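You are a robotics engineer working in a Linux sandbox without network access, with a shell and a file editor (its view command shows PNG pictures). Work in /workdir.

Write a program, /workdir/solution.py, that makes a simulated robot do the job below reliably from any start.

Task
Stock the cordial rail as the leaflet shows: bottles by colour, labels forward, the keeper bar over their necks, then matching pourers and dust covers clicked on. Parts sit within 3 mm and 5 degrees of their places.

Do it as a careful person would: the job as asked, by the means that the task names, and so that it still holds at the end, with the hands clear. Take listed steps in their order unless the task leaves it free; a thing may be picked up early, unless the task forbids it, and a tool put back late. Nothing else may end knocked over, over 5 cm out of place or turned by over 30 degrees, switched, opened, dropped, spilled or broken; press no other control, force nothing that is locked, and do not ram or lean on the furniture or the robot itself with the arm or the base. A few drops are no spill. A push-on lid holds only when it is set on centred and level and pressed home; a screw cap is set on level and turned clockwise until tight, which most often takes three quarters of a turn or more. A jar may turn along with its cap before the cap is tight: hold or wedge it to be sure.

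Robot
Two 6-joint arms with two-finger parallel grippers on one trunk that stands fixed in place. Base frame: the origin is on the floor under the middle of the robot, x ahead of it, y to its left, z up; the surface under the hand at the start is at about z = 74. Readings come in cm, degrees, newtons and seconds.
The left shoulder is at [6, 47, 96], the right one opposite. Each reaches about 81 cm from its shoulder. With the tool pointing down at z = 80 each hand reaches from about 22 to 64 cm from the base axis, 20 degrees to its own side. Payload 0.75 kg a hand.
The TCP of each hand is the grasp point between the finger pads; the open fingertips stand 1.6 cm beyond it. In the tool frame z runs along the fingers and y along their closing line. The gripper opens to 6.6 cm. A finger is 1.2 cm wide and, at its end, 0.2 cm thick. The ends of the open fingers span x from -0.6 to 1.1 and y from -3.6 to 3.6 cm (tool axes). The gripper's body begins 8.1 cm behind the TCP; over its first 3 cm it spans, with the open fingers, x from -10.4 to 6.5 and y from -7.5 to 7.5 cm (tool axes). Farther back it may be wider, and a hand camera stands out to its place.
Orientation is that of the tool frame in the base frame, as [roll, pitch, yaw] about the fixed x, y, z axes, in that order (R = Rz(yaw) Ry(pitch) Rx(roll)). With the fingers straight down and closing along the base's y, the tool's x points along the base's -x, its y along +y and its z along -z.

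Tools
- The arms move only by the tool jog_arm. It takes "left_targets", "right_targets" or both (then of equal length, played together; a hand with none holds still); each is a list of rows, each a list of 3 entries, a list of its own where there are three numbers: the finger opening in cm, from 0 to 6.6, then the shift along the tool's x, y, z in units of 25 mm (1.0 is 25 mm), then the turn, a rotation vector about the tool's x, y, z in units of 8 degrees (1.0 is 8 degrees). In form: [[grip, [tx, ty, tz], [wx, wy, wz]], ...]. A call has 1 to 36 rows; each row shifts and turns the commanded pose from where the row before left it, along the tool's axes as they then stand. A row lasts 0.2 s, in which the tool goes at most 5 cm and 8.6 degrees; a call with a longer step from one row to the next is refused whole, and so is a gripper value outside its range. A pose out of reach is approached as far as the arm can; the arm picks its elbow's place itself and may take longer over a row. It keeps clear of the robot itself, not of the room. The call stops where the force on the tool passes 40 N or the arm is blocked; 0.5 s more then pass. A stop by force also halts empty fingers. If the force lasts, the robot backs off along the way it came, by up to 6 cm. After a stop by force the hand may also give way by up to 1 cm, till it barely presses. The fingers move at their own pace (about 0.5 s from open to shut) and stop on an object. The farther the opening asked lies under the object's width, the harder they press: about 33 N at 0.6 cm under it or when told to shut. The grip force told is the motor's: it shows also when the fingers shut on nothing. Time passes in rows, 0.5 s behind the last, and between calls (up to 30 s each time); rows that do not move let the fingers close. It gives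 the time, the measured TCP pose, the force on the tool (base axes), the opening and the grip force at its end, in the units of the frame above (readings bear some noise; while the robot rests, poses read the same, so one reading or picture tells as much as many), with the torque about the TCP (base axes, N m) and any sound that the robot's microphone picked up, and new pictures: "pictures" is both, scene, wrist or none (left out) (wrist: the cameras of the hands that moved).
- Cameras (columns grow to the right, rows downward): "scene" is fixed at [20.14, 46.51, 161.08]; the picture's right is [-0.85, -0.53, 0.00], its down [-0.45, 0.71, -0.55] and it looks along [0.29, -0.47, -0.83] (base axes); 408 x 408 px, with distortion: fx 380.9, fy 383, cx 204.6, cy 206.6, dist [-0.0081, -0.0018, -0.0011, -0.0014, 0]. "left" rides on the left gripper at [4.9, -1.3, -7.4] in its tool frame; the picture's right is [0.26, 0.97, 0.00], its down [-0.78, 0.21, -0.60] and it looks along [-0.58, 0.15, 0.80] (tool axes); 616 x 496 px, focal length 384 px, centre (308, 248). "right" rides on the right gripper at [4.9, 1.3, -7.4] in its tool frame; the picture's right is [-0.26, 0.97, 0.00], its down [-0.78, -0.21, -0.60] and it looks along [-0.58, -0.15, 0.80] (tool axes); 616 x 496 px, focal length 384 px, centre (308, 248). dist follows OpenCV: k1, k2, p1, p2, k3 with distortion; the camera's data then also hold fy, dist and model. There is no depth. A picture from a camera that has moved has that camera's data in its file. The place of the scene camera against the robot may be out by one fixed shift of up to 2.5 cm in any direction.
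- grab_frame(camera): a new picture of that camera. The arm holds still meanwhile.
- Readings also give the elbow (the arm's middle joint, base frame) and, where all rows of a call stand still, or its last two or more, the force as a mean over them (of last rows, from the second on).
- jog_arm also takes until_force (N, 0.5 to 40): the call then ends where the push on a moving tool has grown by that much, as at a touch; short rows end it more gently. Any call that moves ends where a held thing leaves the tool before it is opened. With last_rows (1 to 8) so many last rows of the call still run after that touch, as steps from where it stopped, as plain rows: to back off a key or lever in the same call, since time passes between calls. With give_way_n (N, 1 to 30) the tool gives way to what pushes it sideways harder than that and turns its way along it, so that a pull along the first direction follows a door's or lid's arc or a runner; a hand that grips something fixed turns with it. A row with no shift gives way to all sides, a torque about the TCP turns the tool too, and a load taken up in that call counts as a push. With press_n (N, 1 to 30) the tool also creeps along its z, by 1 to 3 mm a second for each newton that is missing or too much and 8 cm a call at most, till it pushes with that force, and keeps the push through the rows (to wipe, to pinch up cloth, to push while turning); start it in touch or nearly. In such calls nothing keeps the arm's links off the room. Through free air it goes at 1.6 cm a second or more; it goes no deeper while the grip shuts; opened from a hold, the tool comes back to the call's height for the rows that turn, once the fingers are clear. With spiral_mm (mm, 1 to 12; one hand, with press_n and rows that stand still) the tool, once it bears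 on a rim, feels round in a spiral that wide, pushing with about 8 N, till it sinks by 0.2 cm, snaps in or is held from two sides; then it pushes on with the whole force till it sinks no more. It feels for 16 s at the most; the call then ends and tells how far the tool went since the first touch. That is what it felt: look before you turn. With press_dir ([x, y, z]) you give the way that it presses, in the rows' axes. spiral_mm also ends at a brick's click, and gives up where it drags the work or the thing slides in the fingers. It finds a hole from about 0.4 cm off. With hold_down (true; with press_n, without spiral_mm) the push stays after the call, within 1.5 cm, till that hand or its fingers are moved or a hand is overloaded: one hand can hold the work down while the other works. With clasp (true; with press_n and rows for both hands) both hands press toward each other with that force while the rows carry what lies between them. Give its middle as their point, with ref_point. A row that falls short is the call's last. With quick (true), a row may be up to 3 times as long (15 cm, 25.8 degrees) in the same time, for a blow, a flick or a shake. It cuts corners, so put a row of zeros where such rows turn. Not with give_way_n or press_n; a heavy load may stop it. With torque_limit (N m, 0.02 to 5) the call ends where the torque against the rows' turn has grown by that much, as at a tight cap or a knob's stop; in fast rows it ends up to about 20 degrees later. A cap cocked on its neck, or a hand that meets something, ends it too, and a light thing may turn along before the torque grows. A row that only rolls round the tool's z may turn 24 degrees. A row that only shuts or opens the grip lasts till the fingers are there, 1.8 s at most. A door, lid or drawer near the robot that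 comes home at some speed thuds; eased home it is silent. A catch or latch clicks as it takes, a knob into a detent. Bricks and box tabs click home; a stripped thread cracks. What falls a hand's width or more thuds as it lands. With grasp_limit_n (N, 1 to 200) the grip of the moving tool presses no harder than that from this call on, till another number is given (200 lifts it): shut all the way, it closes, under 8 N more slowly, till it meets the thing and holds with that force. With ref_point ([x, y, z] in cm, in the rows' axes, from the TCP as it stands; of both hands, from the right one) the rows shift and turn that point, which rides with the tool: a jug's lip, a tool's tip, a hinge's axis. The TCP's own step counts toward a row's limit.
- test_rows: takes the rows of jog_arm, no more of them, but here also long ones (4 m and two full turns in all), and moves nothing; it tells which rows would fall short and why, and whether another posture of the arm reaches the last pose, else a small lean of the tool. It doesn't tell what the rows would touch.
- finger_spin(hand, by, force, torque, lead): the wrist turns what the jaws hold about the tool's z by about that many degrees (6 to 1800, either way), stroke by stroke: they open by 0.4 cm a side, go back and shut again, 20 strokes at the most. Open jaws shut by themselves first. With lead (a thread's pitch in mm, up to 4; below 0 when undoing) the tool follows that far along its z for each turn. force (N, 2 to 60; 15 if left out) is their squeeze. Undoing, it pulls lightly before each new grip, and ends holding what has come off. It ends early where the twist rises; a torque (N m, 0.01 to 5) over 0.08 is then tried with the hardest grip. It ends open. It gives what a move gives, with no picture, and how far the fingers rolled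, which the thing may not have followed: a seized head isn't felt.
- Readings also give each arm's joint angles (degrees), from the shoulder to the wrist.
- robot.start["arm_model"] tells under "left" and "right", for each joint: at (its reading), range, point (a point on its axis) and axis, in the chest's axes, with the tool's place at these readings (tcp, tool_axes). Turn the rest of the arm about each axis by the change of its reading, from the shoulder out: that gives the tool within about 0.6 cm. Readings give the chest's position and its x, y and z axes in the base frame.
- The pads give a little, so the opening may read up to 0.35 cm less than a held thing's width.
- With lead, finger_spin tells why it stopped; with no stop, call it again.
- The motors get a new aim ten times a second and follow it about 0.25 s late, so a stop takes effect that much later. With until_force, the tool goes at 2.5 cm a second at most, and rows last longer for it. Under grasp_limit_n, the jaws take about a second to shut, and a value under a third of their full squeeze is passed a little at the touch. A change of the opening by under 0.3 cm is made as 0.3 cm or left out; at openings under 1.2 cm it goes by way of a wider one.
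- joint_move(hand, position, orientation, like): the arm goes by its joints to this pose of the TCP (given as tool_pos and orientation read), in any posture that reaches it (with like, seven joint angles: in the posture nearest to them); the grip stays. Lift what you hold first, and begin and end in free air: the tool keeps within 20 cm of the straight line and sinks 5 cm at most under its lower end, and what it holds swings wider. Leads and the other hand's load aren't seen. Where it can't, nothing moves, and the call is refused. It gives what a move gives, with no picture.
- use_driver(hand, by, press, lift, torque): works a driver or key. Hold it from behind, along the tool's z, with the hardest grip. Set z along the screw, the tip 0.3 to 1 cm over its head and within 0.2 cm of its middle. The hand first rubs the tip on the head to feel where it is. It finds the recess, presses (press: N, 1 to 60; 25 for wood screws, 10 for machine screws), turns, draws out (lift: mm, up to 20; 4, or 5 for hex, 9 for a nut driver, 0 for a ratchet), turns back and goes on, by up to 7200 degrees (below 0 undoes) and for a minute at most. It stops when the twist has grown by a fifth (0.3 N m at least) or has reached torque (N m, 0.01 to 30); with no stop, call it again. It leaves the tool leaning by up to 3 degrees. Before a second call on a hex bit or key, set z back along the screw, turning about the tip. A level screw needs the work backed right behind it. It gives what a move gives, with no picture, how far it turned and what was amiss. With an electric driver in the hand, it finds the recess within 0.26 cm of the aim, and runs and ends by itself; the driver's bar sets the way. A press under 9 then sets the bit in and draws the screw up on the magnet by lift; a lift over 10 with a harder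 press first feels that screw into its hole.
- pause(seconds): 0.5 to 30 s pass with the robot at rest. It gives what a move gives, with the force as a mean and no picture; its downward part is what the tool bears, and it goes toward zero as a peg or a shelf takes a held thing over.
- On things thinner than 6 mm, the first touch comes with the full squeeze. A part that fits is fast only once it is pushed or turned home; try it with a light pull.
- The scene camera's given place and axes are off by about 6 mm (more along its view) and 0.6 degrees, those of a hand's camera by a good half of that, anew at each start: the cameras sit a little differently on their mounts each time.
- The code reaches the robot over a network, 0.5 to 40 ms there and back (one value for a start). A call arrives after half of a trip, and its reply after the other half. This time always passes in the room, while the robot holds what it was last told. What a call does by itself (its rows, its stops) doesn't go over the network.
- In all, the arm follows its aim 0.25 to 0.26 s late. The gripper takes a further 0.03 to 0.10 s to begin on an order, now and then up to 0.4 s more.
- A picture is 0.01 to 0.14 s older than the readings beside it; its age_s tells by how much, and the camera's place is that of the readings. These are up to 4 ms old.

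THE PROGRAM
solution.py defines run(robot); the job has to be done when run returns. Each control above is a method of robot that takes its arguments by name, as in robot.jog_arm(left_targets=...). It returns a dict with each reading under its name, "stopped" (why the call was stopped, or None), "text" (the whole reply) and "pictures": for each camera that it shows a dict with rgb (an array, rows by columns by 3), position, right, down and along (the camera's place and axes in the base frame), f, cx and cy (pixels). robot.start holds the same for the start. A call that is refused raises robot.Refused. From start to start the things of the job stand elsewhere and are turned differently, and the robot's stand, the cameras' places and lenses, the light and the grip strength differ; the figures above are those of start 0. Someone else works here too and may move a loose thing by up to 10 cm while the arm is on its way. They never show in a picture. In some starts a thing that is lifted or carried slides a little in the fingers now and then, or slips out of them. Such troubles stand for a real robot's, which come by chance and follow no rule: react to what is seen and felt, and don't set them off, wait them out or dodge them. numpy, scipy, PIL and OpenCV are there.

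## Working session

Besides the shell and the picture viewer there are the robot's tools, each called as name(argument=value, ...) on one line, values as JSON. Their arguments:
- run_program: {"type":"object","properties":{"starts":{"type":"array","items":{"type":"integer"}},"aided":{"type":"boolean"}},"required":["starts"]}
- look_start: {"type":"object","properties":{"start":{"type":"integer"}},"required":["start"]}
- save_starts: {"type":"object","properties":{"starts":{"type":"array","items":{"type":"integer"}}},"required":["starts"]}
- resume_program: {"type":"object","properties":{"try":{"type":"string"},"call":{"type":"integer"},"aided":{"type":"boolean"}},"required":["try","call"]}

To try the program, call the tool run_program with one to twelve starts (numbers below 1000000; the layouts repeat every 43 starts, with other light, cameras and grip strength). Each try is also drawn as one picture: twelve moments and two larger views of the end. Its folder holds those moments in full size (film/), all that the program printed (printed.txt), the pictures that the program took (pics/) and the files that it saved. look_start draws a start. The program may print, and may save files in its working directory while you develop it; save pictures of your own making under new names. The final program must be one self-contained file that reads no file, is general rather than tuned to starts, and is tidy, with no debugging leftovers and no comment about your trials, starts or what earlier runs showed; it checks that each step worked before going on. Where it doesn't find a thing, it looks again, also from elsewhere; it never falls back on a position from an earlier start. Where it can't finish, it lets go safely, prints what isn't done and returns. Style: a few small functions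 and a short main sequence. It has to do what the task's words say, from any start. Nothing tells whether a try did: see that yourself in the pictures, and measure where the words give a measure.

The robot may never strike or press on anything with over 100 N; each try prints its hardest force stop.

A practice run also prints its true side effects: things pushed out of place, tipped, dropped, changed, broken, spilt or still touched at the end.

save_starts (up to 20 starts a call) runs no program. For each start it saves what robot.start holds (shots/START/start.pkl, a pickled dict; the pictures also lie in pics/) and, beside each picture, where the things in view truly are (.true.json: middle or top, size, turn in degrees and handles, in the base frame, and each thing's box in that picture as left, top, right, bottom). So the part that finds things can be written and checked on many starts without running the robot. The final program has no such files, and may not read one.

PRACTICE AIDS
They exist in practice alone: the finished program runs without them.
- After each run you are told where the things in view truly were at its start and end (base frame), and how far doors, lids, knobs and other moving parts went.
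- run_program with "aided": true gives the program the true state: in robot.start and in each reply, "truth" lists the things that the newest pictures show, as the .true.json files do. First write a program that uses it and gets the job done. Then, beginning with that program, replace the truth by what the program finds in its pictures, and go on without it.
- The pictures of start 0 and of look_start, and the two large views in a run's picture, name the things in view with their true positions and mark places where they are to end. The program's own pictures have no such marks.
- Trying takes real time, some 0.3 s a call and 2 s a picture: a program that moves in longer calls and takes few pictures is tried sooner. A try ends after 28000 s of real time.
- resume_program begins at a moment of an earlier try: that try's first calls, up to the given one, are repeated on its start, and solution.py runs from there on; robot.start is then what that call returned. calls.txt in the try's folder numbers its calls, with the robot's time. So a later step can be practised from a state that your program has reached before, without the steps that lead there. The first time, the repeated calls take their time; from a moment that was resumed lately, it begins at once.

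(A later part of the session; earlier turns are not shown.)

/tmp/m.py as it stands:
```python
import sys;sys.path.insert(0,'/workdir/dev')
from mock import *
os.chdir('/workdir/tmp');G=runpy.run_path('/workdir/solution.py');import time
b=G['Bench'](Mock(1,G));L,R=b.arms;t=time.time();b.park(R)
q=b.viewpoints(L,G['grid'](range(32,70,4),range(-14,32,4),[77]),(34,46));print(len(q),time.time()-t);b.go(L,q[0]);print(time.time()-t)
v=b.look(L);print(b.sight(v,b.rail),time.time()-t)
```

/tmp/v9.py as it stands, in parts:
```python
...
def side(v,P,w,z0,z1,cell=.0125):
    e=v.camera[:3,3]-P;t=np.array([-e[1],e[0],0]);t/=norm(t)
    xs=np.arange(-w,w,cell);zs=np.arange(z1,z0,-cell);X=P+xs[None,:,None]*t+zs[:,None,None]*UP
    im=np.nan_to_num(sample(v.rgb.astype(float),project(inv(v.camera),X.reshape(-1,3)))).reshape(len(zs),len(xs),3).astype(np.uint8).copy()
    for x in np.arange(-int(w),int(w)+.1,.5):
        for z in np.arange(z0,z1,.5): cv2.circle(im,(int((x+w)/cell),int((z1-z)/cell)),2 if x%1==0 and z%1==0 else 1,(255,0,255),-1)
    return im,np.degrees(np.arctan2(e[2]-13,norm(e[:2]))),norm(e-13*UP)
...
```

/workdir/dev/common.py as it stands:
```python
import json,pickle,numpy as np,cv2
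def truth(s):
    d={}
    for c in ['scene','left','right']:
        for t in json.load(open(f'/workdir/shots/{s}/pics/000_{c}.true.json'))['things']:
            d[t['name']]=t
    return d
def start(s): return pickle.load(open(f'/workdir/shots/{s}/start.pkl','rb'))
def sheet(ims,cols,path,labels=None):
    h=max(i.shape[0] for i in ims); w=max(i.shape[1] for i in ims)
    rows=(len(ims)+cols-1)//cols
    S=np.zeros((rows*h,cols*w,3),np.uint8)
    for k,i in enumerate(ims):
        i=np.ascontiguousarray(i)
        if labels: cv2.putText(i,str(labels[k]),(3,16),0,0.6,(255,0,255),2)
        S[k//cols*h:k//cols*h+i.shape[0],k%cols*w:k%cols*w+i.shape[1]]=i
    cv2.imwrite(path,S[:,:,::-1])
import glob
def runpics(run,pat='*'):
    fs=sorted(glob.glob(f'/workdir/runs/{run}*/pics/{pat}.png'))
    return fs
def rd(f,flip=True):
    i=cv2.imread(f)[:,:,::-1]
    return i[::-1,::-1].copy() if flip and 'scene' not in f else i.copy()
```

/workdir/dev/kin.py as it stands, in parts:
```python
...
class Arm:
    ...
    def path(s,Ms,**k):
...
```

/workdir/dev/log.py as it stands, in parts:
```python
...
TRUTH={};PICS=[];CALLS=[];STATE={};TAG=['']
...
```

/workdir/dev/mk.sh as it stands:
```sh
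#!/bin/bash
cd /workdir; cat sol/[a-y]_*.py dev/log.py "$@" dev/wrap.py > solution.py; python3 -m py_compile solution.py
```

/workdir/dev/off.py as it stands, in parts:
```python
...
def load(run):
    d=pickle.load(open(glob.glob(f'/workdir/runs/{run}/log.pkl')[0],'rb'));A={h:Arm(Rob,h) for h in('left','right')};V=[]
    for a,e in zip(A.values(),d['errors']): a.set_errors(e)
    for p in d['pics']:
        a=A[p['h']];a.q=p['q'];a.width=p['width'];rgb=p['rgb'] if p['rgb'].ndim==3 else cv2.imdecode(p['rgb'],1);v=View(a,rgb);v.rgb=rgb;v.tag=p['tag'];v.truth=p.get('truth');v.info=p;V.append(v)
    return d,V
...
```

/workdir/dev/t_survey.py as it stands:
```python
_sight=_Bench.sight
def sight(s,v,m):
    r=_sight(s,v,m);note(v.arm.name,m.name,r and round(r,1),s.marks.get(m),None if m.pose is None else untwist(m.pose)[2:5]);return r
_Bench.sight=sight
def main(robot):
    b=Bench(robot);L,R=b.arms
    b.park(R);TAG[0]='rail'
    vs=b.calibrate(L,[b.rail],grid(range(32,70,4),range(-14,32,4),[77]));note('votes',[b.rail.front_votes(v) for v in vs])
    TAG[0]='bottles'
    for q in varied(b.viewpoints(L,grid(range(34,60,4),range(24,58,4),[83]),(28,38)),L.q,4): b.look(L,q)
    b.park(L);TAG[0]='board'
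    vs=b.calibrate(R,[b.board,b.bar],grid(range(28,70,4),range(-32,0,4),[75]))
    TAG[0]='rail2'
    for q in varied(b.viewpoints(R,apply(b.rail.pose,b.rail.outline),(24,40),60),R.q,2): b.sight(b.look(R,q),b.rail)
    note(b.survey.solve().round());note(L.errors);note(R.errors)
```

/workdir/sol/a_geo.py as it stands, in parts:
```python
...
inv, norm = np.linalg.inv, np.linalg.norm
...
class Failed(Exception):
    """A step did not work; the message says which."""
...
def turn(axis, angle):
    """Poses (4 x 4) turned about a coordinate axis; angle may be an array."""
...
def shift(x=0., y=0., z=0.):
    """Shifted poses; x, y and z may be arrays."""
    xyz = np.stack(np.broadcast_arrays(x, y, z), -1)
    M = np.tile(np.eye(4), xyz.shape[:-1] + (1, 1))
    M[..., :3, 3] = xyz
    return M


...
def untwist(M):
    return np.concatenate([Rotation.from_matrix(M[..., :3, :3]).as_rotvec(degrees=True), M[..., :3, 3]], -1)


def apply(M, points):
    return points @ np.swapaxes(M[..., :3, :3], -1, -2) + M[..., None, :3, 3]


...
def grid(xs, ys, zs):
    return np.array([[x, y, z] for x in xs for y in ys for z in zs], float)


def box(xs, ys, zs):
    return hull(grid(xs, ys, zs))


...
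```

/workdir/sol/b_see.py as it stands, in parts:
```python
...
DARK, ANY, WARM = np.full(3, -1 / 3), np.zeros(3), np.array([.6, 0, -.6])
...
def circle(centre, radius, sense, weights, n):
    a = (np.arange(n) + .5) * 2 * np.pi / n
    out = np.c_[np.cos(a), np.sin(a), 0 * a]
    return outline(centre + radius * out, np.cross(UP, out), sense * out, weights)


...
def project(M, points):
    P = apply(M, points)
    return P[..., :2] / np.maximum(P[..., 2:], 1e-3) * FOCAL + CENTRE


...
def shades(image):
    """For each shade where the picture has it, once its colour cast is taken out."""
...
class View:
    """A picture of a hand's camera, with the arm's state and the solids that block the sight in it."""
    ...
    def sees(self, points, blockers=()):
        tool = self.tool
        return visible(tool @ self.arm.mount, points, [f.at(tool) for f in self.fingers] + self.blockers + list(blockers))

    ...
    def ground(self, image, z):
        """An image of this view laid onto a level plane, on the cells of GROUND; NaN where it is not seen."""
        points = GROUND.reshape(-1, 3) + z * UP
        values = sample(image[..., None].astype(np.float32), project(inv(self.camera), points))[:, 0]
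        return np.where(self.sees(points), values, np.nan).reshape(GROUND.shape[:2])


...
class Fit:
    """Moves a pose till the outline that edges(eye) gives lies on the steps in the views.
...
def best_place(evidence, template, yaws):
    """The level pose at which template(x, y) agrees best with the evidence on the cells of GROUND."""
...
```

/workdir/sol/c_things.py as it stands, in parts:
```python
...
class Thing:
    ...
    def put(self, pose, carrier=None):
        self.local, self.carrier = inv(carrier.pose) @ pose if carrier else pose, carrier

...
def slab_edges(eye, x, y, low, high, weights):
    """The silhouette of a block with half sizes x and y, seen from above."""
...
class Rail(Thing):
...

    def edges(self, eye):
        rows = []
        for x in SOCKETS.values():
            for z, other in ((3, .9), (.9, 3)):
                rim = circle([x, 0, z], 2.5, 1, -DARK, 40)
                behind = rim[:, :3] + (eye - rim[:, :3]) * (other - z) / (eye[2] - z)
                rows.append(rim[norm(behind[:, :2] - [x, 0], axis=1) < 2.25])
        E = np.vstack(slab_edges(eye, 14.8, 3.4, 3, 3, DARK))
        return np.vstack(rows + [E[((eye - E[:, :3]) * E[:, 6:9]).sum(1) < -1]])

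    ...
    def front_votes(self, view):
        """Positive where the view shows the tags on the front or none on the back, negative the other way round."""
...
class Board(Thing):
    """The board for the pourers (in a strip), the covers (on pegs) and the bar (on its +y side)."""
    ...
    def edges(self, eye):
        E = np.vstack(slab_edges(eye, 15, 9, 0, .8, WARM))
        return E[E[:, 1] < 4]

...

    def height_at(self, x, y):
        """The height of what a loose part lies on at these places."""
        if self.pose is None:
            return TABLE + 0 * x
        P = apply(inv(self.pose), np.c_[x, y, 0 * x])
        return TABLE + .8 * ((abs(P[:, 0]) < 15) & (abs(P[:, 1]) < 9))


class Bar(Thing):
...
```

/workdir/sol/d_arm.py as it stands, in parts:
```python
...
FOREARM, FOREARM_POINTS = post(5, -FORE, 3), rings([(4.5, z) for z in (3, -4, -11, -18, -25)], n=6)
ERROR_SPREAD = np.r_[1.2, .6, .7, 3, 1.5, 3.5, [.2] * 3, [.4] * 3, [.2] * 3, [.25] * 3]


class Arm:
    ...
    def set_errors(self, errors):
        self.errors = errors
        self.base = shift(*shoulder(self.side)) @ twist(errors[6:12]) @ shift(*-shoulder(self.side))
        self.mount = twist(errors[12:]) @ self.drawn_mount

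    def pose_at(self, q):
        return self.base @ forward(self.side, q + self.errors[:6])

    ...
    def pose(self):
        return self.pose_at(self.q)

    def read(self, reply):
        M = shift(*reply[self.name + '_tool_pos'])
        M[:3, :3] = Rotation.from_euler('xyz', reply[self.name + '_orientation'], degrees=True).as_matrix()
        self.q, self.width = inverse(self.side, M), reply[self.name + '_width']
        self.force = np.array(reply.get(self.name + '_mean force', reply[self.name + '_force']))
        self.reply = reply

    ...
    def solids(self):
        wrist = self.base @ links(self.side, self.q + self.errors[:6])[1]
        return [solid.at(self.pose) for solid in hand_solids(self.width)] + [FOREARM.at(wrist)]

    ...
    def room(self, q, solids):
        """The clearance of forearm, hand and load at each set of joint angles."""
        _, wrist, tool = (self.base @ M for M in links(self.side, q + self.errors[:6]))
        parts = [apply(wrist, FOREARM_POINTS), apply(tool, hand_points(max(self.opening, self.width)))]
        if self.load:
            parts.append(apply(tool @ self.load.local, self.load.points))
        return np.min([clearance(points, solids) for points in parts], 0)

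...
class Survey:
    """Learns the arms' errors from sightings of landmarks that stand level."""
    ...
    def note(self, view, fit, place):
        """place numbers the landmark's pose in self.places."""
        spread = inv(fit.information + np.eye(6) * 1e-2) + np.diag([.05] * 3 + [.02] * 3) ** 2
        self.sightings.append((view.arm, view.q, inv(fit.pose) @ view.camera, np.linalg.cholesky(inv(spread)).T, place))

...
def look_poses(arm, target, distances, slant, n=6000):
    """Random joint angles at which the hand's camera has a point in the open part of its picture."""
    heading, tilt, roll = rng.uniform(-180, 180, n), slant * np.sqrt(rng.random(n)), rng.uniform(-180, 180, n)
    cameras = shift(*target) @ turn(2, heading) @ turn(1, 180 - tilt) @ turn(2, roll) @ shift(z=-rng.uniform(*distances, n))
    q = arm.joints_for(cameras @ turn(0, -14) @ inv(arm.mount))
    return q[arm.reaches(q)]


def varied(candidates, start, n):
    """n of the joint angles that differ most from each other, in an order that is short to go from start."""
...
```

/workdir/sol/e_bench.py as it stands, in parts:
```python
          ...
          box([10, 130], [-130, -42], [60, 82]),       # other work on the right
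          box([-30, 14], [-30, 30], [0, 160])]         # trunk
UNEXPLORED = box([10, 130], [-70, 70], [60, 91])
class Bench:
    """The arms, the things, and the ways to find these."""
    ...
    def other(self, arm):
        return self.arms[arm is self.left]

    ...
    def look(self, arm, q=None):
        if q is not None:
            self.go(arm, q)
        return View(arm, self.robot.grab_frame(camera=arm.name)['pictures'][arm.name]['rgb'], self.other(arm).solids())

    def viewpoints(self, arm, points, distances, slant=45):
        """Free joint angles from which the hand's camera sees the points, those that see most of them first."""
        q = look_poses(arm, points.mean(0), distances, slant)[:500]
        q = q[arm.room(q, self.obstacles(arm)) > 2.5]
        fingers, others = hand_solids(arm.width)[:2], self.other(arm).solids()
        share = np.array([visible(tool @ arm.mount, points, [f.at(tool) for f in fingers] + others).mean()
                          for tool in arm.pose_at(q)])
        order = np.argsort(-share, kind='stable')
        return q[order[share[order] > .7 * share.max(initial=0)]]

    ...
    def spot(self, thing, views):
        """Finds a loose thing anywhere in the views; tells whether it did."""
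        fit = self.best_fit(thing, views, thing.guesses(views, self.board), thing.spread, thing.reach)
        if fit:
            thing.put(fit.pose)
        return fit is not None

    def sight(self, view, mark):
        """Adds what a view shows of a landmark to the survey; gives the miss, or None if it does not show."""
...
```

View /workdir/tmp/a.png

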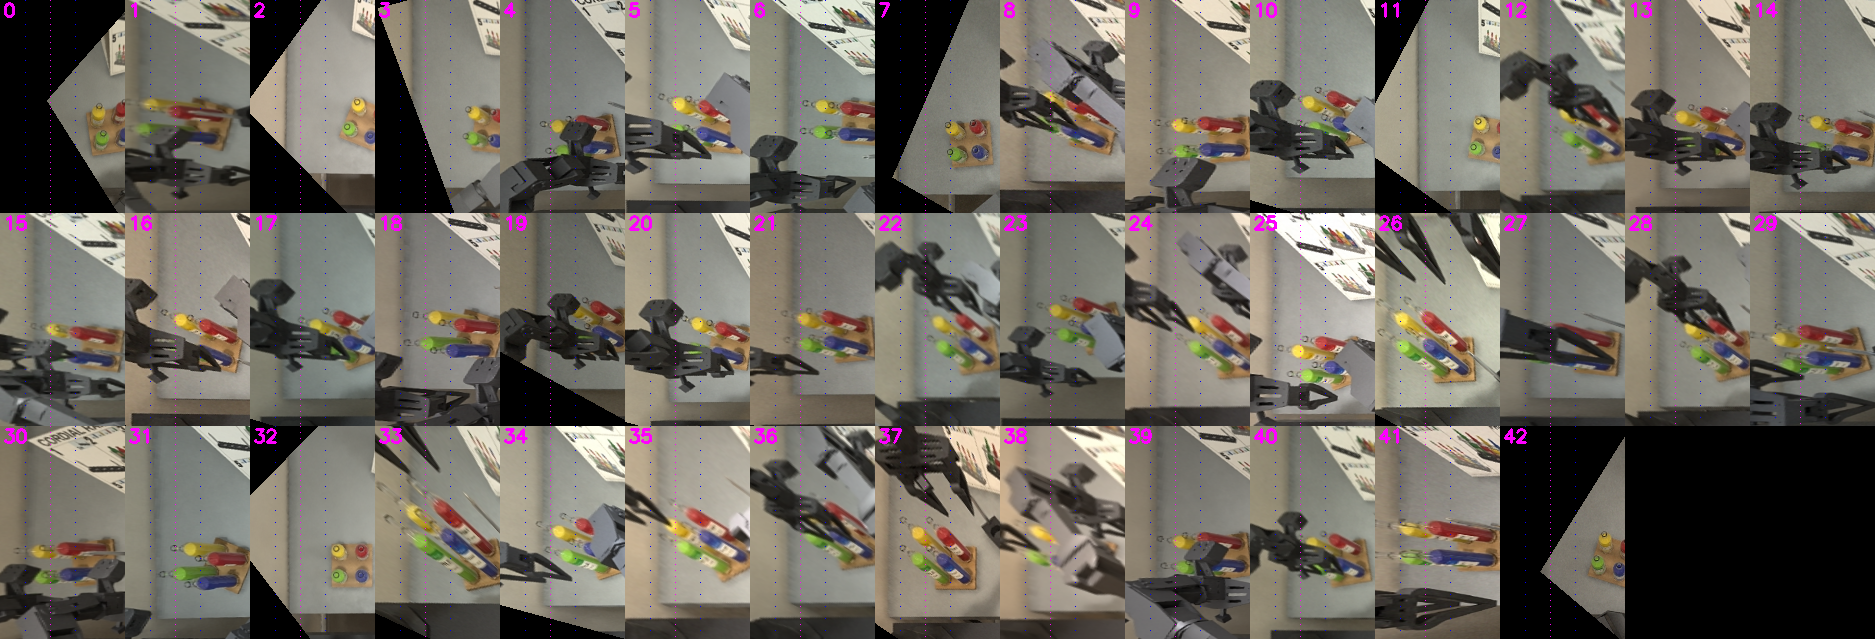

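```bash
cd /workdir/sol; python3 - <<'E'
s=open('d_arm.py').read()
s=s.replace('''        _, wrist, tool = (self.base''','''        elbow, wrist, tool = (self.base''')
s=s.replace("parts = [apply(wrist, FOREARM_POINTS), apply(","parts = [apply(elbow, ELBOW_POINTS), apply(wrist, FOREARM_POINTS), apply(")
s=s.replace('''n=6)
ERROR_SPREAD''','''n=6)
ELBOW_POINTS = grid([-10, 4], [-4, 4], [-4, 4])
ERROR_SPREAD''')
s=s.replace("The clearance of forearm, hand and load","The clearance of elbow, forearm, hand and load")
open('d_arm.py','w').write(s)
s=open('e_bench.py').read()
s=s.replace('''          box([-30, 14]''','''          box([-60, 130], [62.5, 100], [0, 200]),      # wall on the left
          box([-30, 14]''')
s=s.replace('''    def viewpoints(self, arm, points, distances, slant=45):
        """Free joint angles from which the hand's camera sees the points, those that see most of them first."""
        q = look_poses(arm, points.mean(0), distances, slant)[:500]
''','''    def viewpoints(self, arm, points, distances, slant=45, side=None):
        """Free joint angles from which the hand's camera sees the points, those that see most of them first.

        With side, a level direction, the camera stands well to that side of them.
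        """
        q = look_poses(arm, points.mean(0), distances, slant)
        if side is not None:
            rays = (arm.pose_at(q) @ arm.mount)[:, :3, 3] - points.mean(0)
            q = q[rays @ side > .4 * norm(rays, axis=1)]
        q = q[:500]
''')
s+='''
    def find_front(self, arm):
        """Turns the rail's pose round if its tags are on the other side."""
        rail, votes = self.rail, 0
        for sense in (1, -1) * 3:
            points = apply(rail.pose, grid(np.linspace(-11, 11, 8), [3.5 * sense], [1.7]))
            for q in self.viewpoints(arm, points, (22, 36), 60, sense * rail.pose[:3, 1])[:1]:
                votes += rail.front_votes(self.look(arm, q))
            if abs(votes) >= 3:
                self.survey_turn = votes < 0
                return votes
        raise Failed('the front of the rail was not found')
'''
open('e_bench.py','w').write(s)
E
cd ../dev; python3 - <<'E'
s=open('t_survey.py').read()
s=s.replace("note('votes',[b.rail.front_votes(v) for v in vs])","TAG[0]='front';note('votes',b.find_front(L))")
s=s.replace("L.q,4): b.look(L,q)\n","L.q,3): b.look(L,q)\n    TAG[0]='labels';c=np.array(TRUTH['bottle board']['centre'])\n    C=b.viewpoints(L,c+grid([-6,0,6],[-6,0,6],[4,14]),(22,30),55,np.array([-1.,0,0]));note(len(C))\n    for q in varied(C,L.q,3): b.look(L,q)\n")
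open('t_survey.py','w').write(s)
E
./mk.sh dev/t_survey.py; python3 /tmp/m.py
```

```text
254 0.13155293464660645
0.14786672592163086
[0] left rail None None None
None 0.36272549629211426
```

run_program(starts=[24,13,33], aided=true)

```text
start 24: the program ran to its end; ended at 248 s after 120 calls; force stops 0; side effects: none; picture: runs/019_start24/film.png
truly, at the start (base frame, cm): cordial rail middle [47.2, 16.6, 81.1], turned -178.0 degrees; keeper bar middle [44.1, -6.8, 76.2], turned -6.0 degrees; apple cordial bottle middle [39.4, 35.8, 81.8], turned -86.0 degrees; cherry cordial bottle middle [49.0, 28.1, 81.8], turned -86.0 degrees; lemon cordial bottle middle [48.4, 36.5, 81.8], turned -86.0 degrees; blueberry cordial bottle middle [40.0, 27.5, 81.8], turned -86.0 degrees; green pourer middle [46.4, -13.5, 78.3], turned -96.0 degrees; green dust cover middle [33.8, -18.4, 76.9], turned -96.0 degrees; red pourer middle [34.5, -12.2, 78.3], turned -96.0 degrees; red dust cover middle [54.3, -18.9, 75.5], turned -51.0 degrees; yellow pourer middle [67.2, -27.9, 75.3], turned -51.0 degrees; yellow dust cover middle [39.8, -19.1, 76.9], turned -96.0 degrees; blue pourer middle [40.5, -12.9, 78.3], turned -96.0 degrees; blue dust cover middle [44.7, -17.6, 75.5], turned -82.0 degrees; pourer board middle [43.4, -13.2, 75.4], turned -96.0 degrees; bottle board middle [44.2, 32.0, 74.6], turned -86.0 degrees
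truly, at the end (base frame, cm): cordial rail middle [47.2, 16.6, 81.1], turned -178.0 degrees; keeper bar middle [44.1, -6.8, 76.2], turned -6.0 degrees; apple cordial bottle middle [39.4, 35.8, 81.8], turned -86.0 degrees; cherry cordial bottle middle [49.0, 28.1, 81.8], turned -86.0 degrees; lemon cordial bottle middle [48.4, 36.5, 81.8], turned -86.0 degrees; blueberry cordial bottle middle [40.0, 27.5, 81.8], turned -86.0 degrees; green pourer middle [46.4, -13.5, 78.3], turned -96.0 degrees; green dust cover middle [33.8, -18.4, 76.9], turned -96.0 degrees; red pourer middle [34.5, -12.2, 78.3], turned -96.0 degrees; red dust cover middle [54.3, -18.9, 75.5], turned -51.0 degrees; yellow pourer middle [67.2, -27.9, 75.3], turned -51.0 degrees; yellow dust cover middle [39.8, -19.1, 76.9], turned -96.0 degrees; blue pourer middle [40.5, -12.9, 78.3], turned -96.0 degrees; blue dust cover middle [44.7, -17.6, 75.5], turned -82.0 degrees; pourer board middle [43.4, -13.2, 75.4], turned -96.0 degrees; bottle board middle [44.2, 32.0, 74.6], turned -86.0 degrees
ERR Failed('the board could not be surveyed')

start 13: the program ran to its end; ended at 134 s after 61 calls; force stops 0; side effects: none; picture: runs/019_start13/film.png
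truly, at the start (base frame, cm): cordial rail middle [51.9, 12.2, 81.1], turned 96.0 degrees; keeper bar middle [46.6, -14.3, 76.2], turned -3.0 degrees; apple cordial bottle middle [39.9, 41.5, 81.8], turned -80.0 degrees; cherry cordial bottle middle [50.2, 34.8, 81.8], turned -80.0 degrees; lemon cordial bottle middle [48.8, 43.1, 81.8], turned -80.0 degrees; blueberry cordial bottle middle [41.4, 33.3, 81.8], turned -80.0 degrees; green pourer middle [49.3, -20.9, 78.3], turned -93.0 degrees; green dust cover middle [35.4, -22.7, 75.5], turned 173.0 degrees; red pourer middle [28.3, -19.9, 75.8], turned 34.0 degrees; red dust cover middle [59.3, -28.8, 75.5], turned -29.0 degrees; yellow pourer middle [55.2, -21.2, 78.3], turned -93.0 degrees; yellow dust cover middle [40.2, -24.4, 75.5], turned -6.0 degrees; blue pourer middle [43.3, -20.6, 78.3], turned -93.0 degrees; blue dust cover middle [49.0, -27.1, 76.9], turned -93.0 degrees; pourer board middle [46.3, -20.8, 75.4], turned -93.0 degrees; bottle board middle [45.1, 38.2, 74.6], turned -80.0 degrees
truly, at the end (base frame, cm): cordial rail middle [51.9, 12.2, 81.1], turned 96.0 degrees; keeper bar middle [46.6, -14.3, 76.2], turned -3.0 degrees; apple cordial bottle middle [39.9, 41.5, 81.8], turned -80.0 degrees; cherry cordial bottle middle [50.2, 34.8, 81.8], turned -80.0 degrees; lemon cordial bottle middle [48.8, 43.1, 81.8], turned -80.0 degrees; blueberry cordial bottle middle [41.4, 33.3, 81.8], turned -80.0 degrees; red pourer middle [28.3, -19.9, 75.8], turned 34.0 degrees; red dust cover middle [59.3, -28.8, 75.5], turned -29.0 degrees; yellow pourer middle [55.2, -21.2, 78.3], turned -93.0 degrees; yellow dust cover middle [40.2, -24.4, 75.5], turned -6.0 degrees; blue pourer middle [43.3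, -20.6, 78.3], turned -93.0 degrees; blue dust cover middle [49.0, -27.1, 76.9], turned -93.0 degrees; cordial rail leaflet middle [77.4, 7.4, 87.3], turned -88.0 degrees; pourer board middle [46.3, -20.8, 75.4], turned -93.0 degrees; bottle board middle [45.1, 38.2, 74.6], turned -80.0 degrees

start 33: the program ran to its end; ended at 170 s after 83 calls; force stops 0; side effects: none; picture: runs/019_start33/film.png
truly, at the start (base frame, cm): cordial rail middle [41.0, 4.6, 81.1], turned 77.0 degrees; keeper bar middle [40.5, -15.5, 76.2], turned 0.0 degrees; apple cordial bottle middle [35.9, 37.9, 81.8], turned -77.0 degrees; cherry cordial bottle middle [46.6, 31.7, 81.8], turned -77.0 degrees; lemon cordial bottle middle [44.7, 39.9, 81.8], turned -77.0 degrees; blueberry cordial bottle middle [37.8, 29.7, 81.8], turned -77.0 degrees; green pourer middle [43.5, -22.0, 78.3], turned -90.0 degrees; green dust cover middle [31.5, -28.2, 76.9], turned -90.0 degrees; red pourer middle [31.5, -22.0, 78.3], turned -90.0 degrees; red dust cover middle [49.6, -25.4, 75.5], turned 146.0 degrees; yellow pourer middle [60.0, -24.3, 75.9], turned -54.0 degrees; yellow dust cover middle [35.0, -27.5, 75.5], turned -88.0 degrees; blue pourer middle [37.5, -22.0, 78.3], turned -90.0 degrees; blue dust cover middle [43.5, -28.2, 76.9], turned -90.0 degrees; pourer board middle [40.5, -22.0, 75.4], turned -90.0 degrees; bottle board middle [41.3, 34.8, 74.6], turned -77.0 degrees
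truly, at the end (base frame, cm): cordial rail middle [41.0, 4.6, 81.1], turned 77.0 degrees; keeper bar middle [40.5, -15.5, 76.2], turned 0.0 degrees; apple cordial bottle middle [35.9, 37.9, 81.8], turned -77.0 degrees; cherry cordial bottle middle [46.6, 31.7, 81.8], turned -77.0 degrees; lemon cordial bottle middle [44.7, 39.9, 81.8], turned -77.0 degrees; blueberry cordial bottle middle [37.8, 29.7, 81.8], turned -77.0 degrees; green pourer middle [43.5, -22.0, 78.3], turned -90.0 degrees; green dust cover middle [31.5, -28.2, 76.9], turned -90.0 degrees; red pourer middle [31.5, -22.0, 78.3], turned -90.0 degrees; red dust cover middle [49.6, -25.4, 75.5], turned 146.0 degrees; yellow pourer middle [60.0, -24.3, 75.9], turned -54.0 degrees; yellow dust cover middle [35.0, -27.5, 75.5], turned -88.0 degrees; blue pourer middle [37.5, -22.0, 78.3], turned -90.0 degrees; blue dust cover middle [43.5, -28.2, 76.9], turned -90.0 degrees; pourer board middle [40.5, -22.0, 75.4], turned -90.0 degrees; bottle board middle [41.3, 34.8, 74.6], turned -77.0 degrees
```

```bash
cd /workdir; for s in 24 13 33; do grep -v "left rail" runs/019_start$s/out.txt | cut -c1-150 | awk '{printf "%s | ", $0} END{print ""}'; done
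```

```text
[24] votes -8 | [31] 118 | [40] right board 0.0 1 [175.38  42.16 -14.54] | [42] right board 2.4 1 [173.4   43.62 -15.42] | [42] right keeper bar None None None | [44] right board 2.0 1 [173.41  43.45 -15.43] | [44] right keeper bar None None None | [46] right board 5.1 1 [173.99  43.19 -15.13] | [46] right keeper bar None None None | [48] right board 6.7 1 [173.77  43.39 -15.49] | [48] right keeper bar None None None | [50] right board 10.9 1 [174.27  43.19 -15.36] | [50] right keeper bar None None None | [52] right board 37.7 1 [174.58  43.03 -15.6 ] | [52] right keeper bar None None None | [54] right board 15.3 1 [175.02  43.14 -15.81] | [54] right keeper bar None None None | [56] right board 6.0 1 [175.25  42.97 -15.84] | [56] right keeper bar None None None | [58] right board 0.7 2 [175.76  43.9  -15.79] | [58] right keeper bar None None None | [61] right board 0.4 3 [177.81  42.26 -14.98] | [63] right board 0.7 3 [175.16  42.99 -14.57] | [63] right keeper bar None None None | [65] right board 2.0 3 [175.57  42.94 -15.1 ] | [65] right keeper bar None None None | [67] right board 0.9 3 [174.5   43.2  -15.35] | [67] right keeper bar None None None | [69] right board 5.3 3 [174.79  42.87 -15.43] | [69] right keeper bar None None None | [71] right board 60.9 3 [173.55  43.71 -15.58] | [71] right keeper bar None None None | [73] right board 9.9 3 [174.    43.45 -15.48] | [73] right keeper bar None None None | [75] right board 33.9 3 [174.31  43.19 -15.49] | [75] right keeper bar None None None | [77] right board 49.7 3 [174.64  43.12 -15.52] | [77] right keeper bar None None None | [79] right board 35.6 4 [174.86  43.36 -14.42] | [79] right keeper bar None None None | [81] right board 0.0 5 [175.23  41.7  -15.19] | [83] right board 4.2 5 [172.29  43.8  -15.64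] | [83] right keeper bar None None None | [85] right board 6.7 5 [173.    43.52 -15.49] | [85] right keeper bar None None None | [87] right board 8.4 5 [172.86  43.56 -15.65] | [87] right keeper bar None None None | [89] right board 17.9 5 [172.22  43.93 -16.12] | [89] right keeper bar None None None | [91] right board 2.6 6 [172.62  42.9  -16.08] | [91] right keeper bar None None None | [93] right board 5.7 6 [173.56  42.77 -16.42] | [93] right keeper bar None None None | [95] right board 27.7 6 [173.84  42.86 -16.3 ] | [95] right keeper bar None None None | [97] right board 5.7 7 [174.16  43.3  -16.55] | [97] right keeper bar None None None | [99] right board 0.5 8 [174.23  42.76 -15.95] | [99] right keeper bar None None None | [102] right board 0.0 9 [174.62  42.46 -15.25] | [104] right board 2.1 9 [173.61  43.   -14.94] | [104] right keeper bar None None None | [106] right board 1.8 9 [174.49  43.17 -16.05] | [106] right keeper bar None None None | [108] right board 3.9 9 [174.45  42.37 -16.07] | [108] right keeper bar None None None | [110] right board 2.0 9 [174.53  42.87 -16.22] | [110] right keeper bar None None None | [112] right board 46.0 9 [173.81  43.33 -16.35] | [112] right keeper bar None None None | [114] right board 12.8 9 [173.83  43.26 -16.23] | [114] right keeper bar None None None | [116] right board 1.9 10 [174.3   43.17 -14.68] | [116] right keeper bar None None None | [118] right board 12.3 10 [174.34  43.14 -14.96] | [118] right keeper bar None None None | [120] right board 3.7 11 [174.61  42.44 -16.07] | [120] right keeper bar None None None | Traceback (most recent call last): |   File "solution.py", line 979, in run |     try: main(Spy(robot)) |          ~~~~^^^^^^^^^^^^ |   File "solution.py", line 971, in main |     vs=b.calibrate(R,[b.board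,b.bar],grid(range(28,70,4),range(-32,0,4),[75])) |   File "solution.py", line 913, in calibrate |     raise Failed(f'the {marks[0].name} could not be surveyed') | <run_path>.Failed: the board could not be surveyed | [120] real 223 cpu 25 pics 57 | 
[23] votes 4 | [30] 161 | [39] right board 0.2 1 [ -3.05  46.16 -20.62] | [41] right board 0.1 1 [ -1.5   45.07 -19.9 ] | [41] right keeper bar 0.5 2 [ -1.7   45.26 -13.48] | [43] right board 2.1 1 [ -1.86  45.2  -20.1 ] | [43] right keeper bar 1.1 2 [ -1.7   45.53 -13.85] | [45] right board 0.3 1 [ -2.21  45.57 -20.07] | [45] right keeper bar 6.9 2 [ -2.29  45.78 -13.67] | [47] right board 1.1 1 [ -2.19  45.65 -20.06] | [47] right keeper bar 3.2 2 [ -2.11  45.94 -13.63] | [49] right board 3.0 1 [ -2.16  45.61 -19.89] | [49] right keeper bar 7.9 2 [ -2.13  45.82 -13.4 ] | [51] right board 0.9 1 [ -2.18  45.58 -19.86] | [51] right keeper bar 2.3 2 [ -2.04  45.83 -13.44] | [53] right board 8.8 1 [ -2.21  45.58 -19.88] | [53] right keeper bar 9.0 2 [ -2.16  45.83 -13.45] | [55] right board 5.5 1 [ -2.18  45.55 -19.9 ] | [55] right keeper bar 5.9 2 [ -2.1   45.79 -13.45] | [57] right board 5.7 1 [ -2.09  45.55 -19.89] | [57] right keeper bar 3.8 2 [ -2.02  45.78 -13.44] | [59] right rail 3.9 0 [95.8  52.19 11.75] | [61] right rail 4.1 0 [95.8  52.19 11.71] | [61] [394.   3.   7.   2.   1.   4.   1.   1.   2.   3.   1.   4.   5.   7.  10.  15.  13.   3.   2.   9.  21.   7.  11.   6.  10.   8.  10.   7.   7. | [61] [-0.05  0.16  0.03  1.99 -2.26  2.18 -0.06 -0.12  0.   -0.08  0.25  0.15  0.08  0.1  -0.01  0.02  0.19  0.17] | [61] [-1.29  0.07 -0.31  2.22  1.56  1.19  0.16  0.15 -0.04  0.08 -0.25  0.07 -0.31  0.1   0.    0.67  0.16 -0.09] | [61] real 122 cpu 12 pics 29 | 
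[24] votes 4 | [31] 98 | [40] right board 0.2 1 [ -1.86  41.11 -23.29] | [42] right board 0.4 1 [ -1.98  41.13 -23.33] | [42] right keeper bar 1.2 2 [ -2.48  41.45 -17.  ] | [44] right board 0.4 1 [ -2.    40.97 -23.27] | [44] right keeper bar 8.4 2 [ -1.6   41.08 -16.85] | [46] right board 2.4 1 [ -1.04  40.63 -23.22] | [46] right keeper bar 5.0 2 [ -1.3   40.81 -16.72] | [48] right board 0.6 1 [ -1.36  40.68 -23.15] | [48] right keeper bar 5.4 2 [ -1.24  40.84 -16.7 ] | [50] right board 14.1 1 [ -1.59  40.77 -23.22] | [50] right keeper bar 4.9 2 [ -1.5   40.96 -16.79] | [52] right board 2.9 1 [ -1.58  40.76 -23.18] | [52] right keeper bar 5.4 2 [ -1.49  40.93 -16.72] | [54] right board 5.2 1 [ -1.61  40.75 -23.16] | [54] right keeper bar 5.1 2 [ -1.56  40.91 -16.7 ] | [56] right board 1.6 1 [ -1.65  40.73 -23.14] | [56] right keeper bar 11.9 2 [ -1.62  40.92 -16.7 ] | [58] right board 57.0 1 [ -1.68  40.73 -23.15] | [58] right keeper bar 52.3 2 [ -1.59  40.9  -16.72] | [61] right board 0.3 3 [ -3.7   40.97 -23.01] | [63] right board 0.9 3 [ -2.84  41.11 -23.27] | [63] right keeper bar 0.5 4 [ -2.94  41.46 -16.96] | [65] right board 0.6 3 [ -1.8   41.   -23.05] | [65] right keeper bar 6.9 4 [ -1.57  41.09 -16.59] | [67] right board 1.5 3 [ -1.36  40.79 -23.23] | [67] right keeper bar 0.5 4 [ -1.31  40.97 -16.81] | [69] right board 3.8 3 [ -1.33  40.87 -23.25] | [69] right keeper bar 2.0 4 [ -1.22  40.95 -16.79] | [71] right board 11.9 3 [ -1.22  40.8  -23.23] | [71] right keeper bar 3.3 4 [ -1.13  40.91 -16.77] | [73] right board None 3 [ -1.18  40.8  -23.23] | [73] right keeper bar 5.8 4 [ -1.39  40.86 -16.7 ] | [75] right board 4.7 3 [ -1.48  40.73 -23.16] | [75] right keeper bar 3.1 4 [ -1.48  40.86 -16.71] | [77] right board 21.5 3 [ -1.51  40.7  -23.17] | [77] right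 keeper bar 15.1 4 [ -1.43  40.86 -16.69] | [79] right board 4.5 3 [ -1.43  40.72 -23.14] | [79] right keeper bar 5.7 4 [ -1.32  40.86 -16.68] | [81] right rail 3.9 0 [76.47 41.22  3.83] | [83] right rail 3.9 0 [76.5  41.24  3.8 ] | [83] [ 4.  2.  2.  5.  2.  2.  9.  5.  6.  6. 14. 15.  4.  5.  7.  2.  0. 18.  7.  4.  7. 10. 12.  6. 27. 25.  3.  8.  4.  4.] | [83] [-0.18  0.14 -0.45  2.94 -1.23 -0.74 -0.07 -0.07  0.01  0.06 -0.07  0.05  0.07 -0.61  0.   -0.45 -0.29  0.07] | [83] [ 0.7  -0.17  0.34 -4.68  0.68 -2.5  -0.3  -0.06  0.02 -0.06  0.07 -0.06  0.03 -0.12 -0.01  0.03 -0.01 -0.03] | [83] real 153 cpu 18 pics 39 | 
```

```bash
cd /workdir; ls runs/019_start13/pics | head -12 | tr '\n' ' '; cd dev; cat >> off.py <<'E'
def replay(run):
    p=glob.glob(f'/workdir/runs/{run}')[0];d=pickle.load(open(p+'/log.pkl','rb'));b=Bench(Rob);V=[]
    for a,e in zip(b.arms,d['errors']): a.set_errors(e)
    files=sorted(f for f in glob.glob(p+'/pics/*.png') if not os.path.basename(f).startswith('000'))
    assert len(files)==len(d['pics']),(len(files),len(d['pics']))
    for f,p in zip(files,d['pics']):
        a=getattr(b,p['h']);a.q=p['q'];a.width=p['width'];o=b.other(a);o.q,o.width=p['other'];rgb=cv2.imread(f)[:,:,::-1].copy()
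        v=View(a,rgb,o.solids());v.rgb=rgb;v.tag=p['tag'];v.truth=p['truth'];v.info=p;V.append(v)
    return b,d,V
def overlay(v,things,img=None):
    im=(v.rgb if img is None else img).copy()
    for t in things:
        M=inv(v.camera)@t.pose;E=t.edges(inv(M)[:3,3]);E=E[v.sees(apply(t.pose,E[:,:3]))]
        for p in project(M,E[:,:3]): cv2.circle(im,(int(p[0]*16),int(p[1]*16)),12,(255,0,255),-1,cv2.LINE_AA,4)
    return im[::-1,::-1].copy()
E
cat > /tmp/c1.py <<'E'
exec(open('off.py').read())
for run in('019_start13','019_start33'):
    b,d,V=replay(run);print(run,d['errors'][1])
    R=b.right;vs=[v for v in V if v.tag=='board']
    for t in (b.board,b.bar,b.rail): t.put(d['things'][t.name][0])
    for v in vs:
        out=[]
        for t in(b.board,b.bar):
            f=Fit([v],t.edges,t.pose,[1,1,1,.5,.5,.5],11,b.solids(t));out+=[f.count,round(f.share,2),untwist(inv(t.pose)@f.pose),round(f.bias,1)]
        print(v.q.round(),*out)
E
python3 /tmp/c1.py
```

```text
000_left.json 000_left.png 000_right.json 000_right.png 000_scene.json 000_scene.png 004_left.json 004_left.png 006_left.json 006_left.png 009_left.json 009_left.png 019_start13 [-1.29  0.07 -0.31  2.22  1.56  1.19  0.16  0.15 -0.04  0.08 -0.25  0.07 -0.31  0.1   0.    0.67  0.16 -0.09]
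[-26. -25. 151.  76.  66.  55.] 94 0.97 [-0.14 -0.07 -0.01 -0.01 -0.02  0.03] 0.0 127 0.93 [-0.06  0.05 -0.04  0.02 -0.17  0.05] 0.0
[  2. -24. 146.  69.  36.  78.] 100 0.97 [-0.1  -0.08  0.02 -0.03  0.02  0.02] -0.0 137 0.93 [-0.09 -0.3  -0.1   0.    0.   -0.01] 0.1
[-12.   7. 117.  59.  66.  75.] 94 0.97 [-0.27  0.14  0.07 -0.01  0.07 -0.04] -0.0 111 0.83 [ 0.13 -0.08  0.04 -0.04 -0.08  0.01] 0.0
[ 30. -12. 133.  17.  19. 129.] 90 0.98 [-0.19 -0.03 -0.06 -0.   -0.09 -0.04] 0.0 125 1.0 [-1.3  -0.02 -0.15  0.01 -0.03 -0.03] 0.0
[ 24.   8.  87.   8.  65. 151.] 95 0.98 [-0.08 -0.13  0.03 -0.02 -0.04 -0.  ] -0.0 120 0.99 [-0.55  0.04  0.   -0.02  0.01 -0.01] 0.1
[  4.  58.  30.  43. 111.  89.] 88 1.0 [-0.01 -0.01 -0.16  0.05  0.03 -0.03] -0.0 142 0.99 [-1.03  0.01 -0.09  0.05  0.05 -0.01] 0.0
[ 52.  32.  60. -13.  99.  50.] 77 0.94 [ 0.1   0.13  0.   -0.06 -0.02 -0.04] -0.0 112 0.96 [ 0.36 -0.15  0.13 -0.06  0.04 -0.05] -0.1
[ 42.  -5. 109. -21.  67. -53.] 96 0.97 [ 0.18 -0.05  0.04  0.03  0.04  0.02] 0.0 127 1.0 [-0.93 -0.03 -0.02  0.03  0.    0.1 ] 0.0
[  20.   44.   41.    2.  101. -139.] 69 1.0 [ 0.03 -0.04  0.04 -0.02 -0.04 -0.05] -0.0 139 0.97 [-1.01  0.15  0.06 -0.02 -0.01 -0.06] 0.1
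[  13.   17.   80.    9.   75. -152.] 87 1.0 [ 0.06  0.02  0.01  0.02  0.07 -0.02] -0.0 149 0.97 [-0.83  0.2   0.1   0.02  0.03 -0.04] 0.1
019_start33 [ 0.7  -0.17  0.34 -4.68  0.68 -2.5  -0.3  -0.06  0.02 -0.06  0.07 -0.06  0.03 -0.12 -0.01  0.03 -0.01 -0.03]
[ 17. -42. 150.  55.  35.  57.] 90 1.0 [ 0.03  0.14 -0.02 -0.01 -0.19 -0.11] -0.0 134 0.92 [-1.21 -0.24 -0.29  0.02 -0.11 -0.14] 0.1
[  0. -35. 157.  77.  34.  86.] 105 1.0 [ 0.08  0.01 -0.11 -0.02 -0.01 -0.06] -0.0 98 0.86 [-0.45 -0.21 -0.15  0.03 -0.09 -0.05] 0.2
[ -3.   2. 114.  51.  63. 104.] 89 1.0 [ 0.13  0.11 -0.03  0.02  0.03 -0.03] -0.0 108 0.96 [-0.9  -0.12 -0.13  0.02 -0.05  0.03] 0.1
[ 47. -17. 124.   2.  50.  90.] 108 1.0 [ 0.01  0.01 -0.05  0.03 -0.02 -0.08] -0.0 94 1.0 [-0.38 -0.41 -0.17  0.11  0.05 -0.11] 0.0
[  1.  38.  56.  45. 105.  91.] 83 1.0 [ 0.12 -0.03 -0.02  0.03 -0.05 -0.05] -0.0 135 0.94 [-1.07  0.05  0.07  0.02 -0.03 -0.02] 0.2
[ 38.  49.  30.   2. 109. 156.] 84 0.95 [ 0.14 -0.07  0.22  0.15 -0.01 -0.03] -0.0 115 1.0 [ 0.6  -0.01  0.15  0.12  0.01 -0.01] 0.1
[ 21.  17.  74.   5.  96. -85.] 99 1.0 [ 0.04 -0.01  0.05  0.03  0.05 -0.05] -0.0 132 1.0 [-1.09 -0.25 -0.14  0.02  0.01  0.01] 0.2
[  26.   -4.  112.    2.   60. -101.] 64 1.0 [ 0.03 -0.01  0.09 -0.04  0.07 -0.05] -0.0 138 0.91 [-0.78 -0.3  -0.05 -0.04  0.02 -0.03] 0.2
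[  36.  -31.  148.  -20.   19. -137.] 83 1.0 [-0.06 -0.02  0.07 -0.07 -0.07  0.01] 0.0 113 0.98 [-1.35 -0.04 -0.18 -0.05 -0.06 -0.02] 0.2
[  13.   50.   30.   20.  110. -166.] 77 0.97 [-0.01 -0.05  0.29  0.04 -0.17 -0.05] 0.0 132 0.95 [-0.81  0.13  0.44 -0.08 -0.09 -0.04] 0.1
[-11. -33. 143.  66.  53.  82.] 89 1.0 [ 0.01  0.07 -0.09 -0.04  0.   -0.05] -0.0 102 0.8 [-0.51 -0.2  -0.22 -0.01 -0.08 -0.05] 0.1
[-16.  -3. 130.  66.  63.  91.] 93 1.0 [ 0.11  0.03 -0.08  0.02  0.14 -0.04] -0.0 96 0.86 [-0.2  -0.15 -0.16  0.04 -0.03  0.01] 0.1
[ 21. -14. 122.  24.  44. 148.] 94 1.0 [ 0.17 -0.02  0.02 -0.   -0.05  0.  ] 0.0 100 1.0 [-0.84  0.14 -0.06 -0.01 -0.02  0.08] 0.2
[ 33.  27.  70.   7.  82. 159.] 84 0.99 [ 0.2  -0.1   0.04  0.   -0.01 -0.04] -0.0 133 1.0 [-0.16  0.08  0.02 -0.01  0.01 -0.01] -0.1
[ 11.  36.  54.  36. 113.  41.] 109 1.0 [ 0.12 -0.09  0.09 -0.04 -0.07 -0.04] -0.0 107 1.0 [-0.47  0.01  0.11 -0.04 -0.03  0.01] 0.2
[ 1. 16. 90. 38. 94.  2.] 85 1.0 [ 0.   -0.01  0.05  0.    0.05  0.01] -0.0 121 0.94 [-0.91  0.02  0.06  0.02 -0.02 -0.01] 0.2
[ 45.   3. 101.  -1.  79.  10.] 56 1.0 [-0.05  0.   -0.04 -0.03  0.03 -0.03] -0.0 145 0.99 [-1.2   0.   -0.11 -0.02  0.03  0.01] 0.1
[ 23. -34. 140.  14.  55. -31.] 81 1.0 [-0.09  0.16 -0.07  0.04  0.1  -0.06] -0.0 109 0.79 [-0.38 -0.26 -0.31 -0.02 -0.01  0.  ] 0.1
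[  39.   45.   39.  -11.  111. -124.] 68 0.99 [ 0.17 -0.09  0.19  0.1  -0.02 -0.08] -0.0 145 1.0 [-0.31 -0.16  0.2   0.07  0.01  0.02] 0.1
[  12.   -1.  113.   24.   53. -168.] 71 1.0 [ 0.17  0.06 -0.03 -0.01  0.04  0.01] -0.0 126 0.92 [-0.88  0.13  0.   -0.02 -0.01  0.  ] 0.2
```

```bash
cd /workdir/sol; python3 - <<'E'
s=open('c_things.py').read()
a=s.index("        E = np.vstack(slab_edges(eye, 15, 9, 0, .8, WARM))");b=s.index("    def height_at")
s=s[:a]+'''        """The plate's outline; till it is known which way round it lies, with that of the bar."""
        E = np.vstack(slab_edges(eye, 15, 9, 0, .8, WARM))
        bar = Bar.edges(eye - self.BAR[:3, 3]) + np.r_[self.BAR[:3, 3], np.zeros(9)]
        return np.vstack([E[E[:, 1] < 4], bar[:len(bar) * (self.pose is None)]])

    def guesses(self, views, board):
        def template(x, y):
            plate = (abs(x) < 15) & (abs(y) < 9)
            return 2. * (plate & (y < 4.6)) - (~plate & (abs(x) < 18) & (abs(y) < 12))
        wood = np.nansum([2 * view.ground(view.shades['wood'], .8) - 1 for view in views], 0)
        middles = (0, 180) if self.pose is None else [untwist(self.pose)[2]]
        poses = [best_place(wood, template, middle + np.arange(-90, 90, 4)) for middle in middles]
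        return [M @ shift(y=y) for M in poses for y in (-1.5, 0, 1.5)]

'''+s[b:]
s=s.replace('''    def edges(self, eye):
        z = .5 * (eye[2] > 0)
        E = np.vstack([circle([x, 0, z], r, -1, ANY, int(28 * r)) for x, r in self.HOLES])''','''    @staticmethod
    def edges(eye):
        z = .5 * (eye[2] > 0)
        E = np.vstack([circle([x, 0, z], r, -1, ANY, int(28 * r)) for x, r in Bar.HOLES])''')
open('c_things.py','w').write(s)
E
cd ../dev; cat > /tmp/f2.py <<'E'
exec(open('off.py').read())
import time
FR=dict(green='apple',red='cherry',yellow='lemon',blue='blueberry')
for run in('019_start24','019_start13','019_start33'):
    b,d,V=replay(run);T=V[-1].truth;R=b.right;vs=[v for v in V if v.tag=='board'][:10]
    R.set_errors(np.zeros(18));b.survey=Survey(b.arms);b.marks={}
    m=[b.sight(v,b.board) for v in vs];print(run,np.array(m,float).round(),untwist(b.board.pose),T['pourer board']['centre'],T['pourer board']['yaw']+90)
    b.left.set_errors(d['errors'][0]);b.rail.put(d['things']['rail'][0])
    G=b.board.pose@inv(shift(*T['pourer board']['centre'][:2],74)@turn(2,T['pourer board']['yaw']+90))
    print(b.spot(b.bar,vs),untwist(inv(b.board.pose)@b.bar.pose))
    for th in b.pourers+b.covers+b.bottles:
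        bot=isinstance(th,Bottle);us=[v for v in V if v.tag in('bottles','labels')] if bot else vs
        if bot: t=T['cordial rail'];M=shift(*t['centre'][:2],74)@turn(2,t['yaw']);M=M if M[:3,0]@b.rail.pose[:3,0]>0 else M@turn(2,180);G=b.rail.pose@inv(M)
        t0=time.time();gs=th.guesses(us,b.board);t1=time.time()
        fits=sorted([Fit(us,th.edges,M,th.spread,th.reach,b.solids(th)) for M in gs],key=lambda f:-f.count*f.share)
        t=T[FR[th.colour]+' cordial bottle' if bot else th.name];th.put(fits[0].pose)
        print(th.name,t['tilt'],[(f.count,round(f.share,2)) for f in fits[:3]],(fits[0].pose@[0,0,t['size'][2]/2,1]-G@np.r_[t['centre'],1])[:3],np.degrees(np.arccos(fits[0].pose[2,2])).round(),round(t1-t0,1),round(time.time()-t1,1))
E
python3 /tmp/f2.py
```

```text
019_start24 [ 0. 24.  3. 24. 19. 20. 48. 21.  8.  1.] [  0.     0.   175.43  44.04 -15.93  74.  ] [43.4, -13.2, 75.4] -6.0Traceback (most recent call last):
  File "/tmp/f2.py", line 10, in <module>
    print(b.spot(b.bar,vs),untwist(inv(b.board.pose)@b.bar.pose))
                                   ~~~~~~~~~~~~~~~~~^~~~~~~~~~~
ValueError: matmul: Input operand 1 does not have enough dimensions (has 0, gufunc core with signature (n?,k),(k,m?)->(n?,m?) requires 1)
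```

```bash
cd /workdir/dev; cat > /tmp/f3.py <<'E'
exec(open('off.py').read())
b,d,V=replay('019_start24');R=b.right;vs=[v for v in V if v.tag=='board'][:10];R.set_errors(np.zeros(18));v=vs[0];ims=[]
for M in b.board.guesses([v],b.board):
    f=Fit([v],b.board.edges,M,[3,3,3,1.5,1.5,1.5],22);print(untwist(M),untwist(f.pose),f.count,f.share)
    t=Board();e=b.board.edges;t.edges=e;t.put(f.pose);ims.append(overlay(v,[t]))
sheet(ims,3,'/workdir/tmp/a.png')
E
python3 /tmp/f3.py
```

```text
[  0.     0.    -6.    40.84 -15.49  74.  ] [ -2.01   4.87  -4.03  40.85 -14.38  72.65] 104 0.4262295081967213
[  0.   0.  -6.  41. -14.  74.] [  6.76   1.36  -4.    40.99 -12.74  72.98] 107 0.4692982456140351
[  0.     0.    -6.    41.16 -12.51  74.  ] [  6.8    1.31  -4.    41.   -12.71  72.94] 109 0.4780701754385965
[  0.     0.   174.    40.66 -16.51  74.  ] [  0.89   6.75 175.13  40.72 -15.34  71.66] 166 0.6240601503759399
[  0.    0.  174.   40.5 -18.   74. ] [  1.15  -9.34 175.48  40.64 -18.44  73.74] 142 0.5399239543726235
[  0.     0.   174.    40.34 -19.49  74.  ] [  1.35  -7.41 175.62  40.64 -18.79  74.3 ] 136 0.5190839694656488
```

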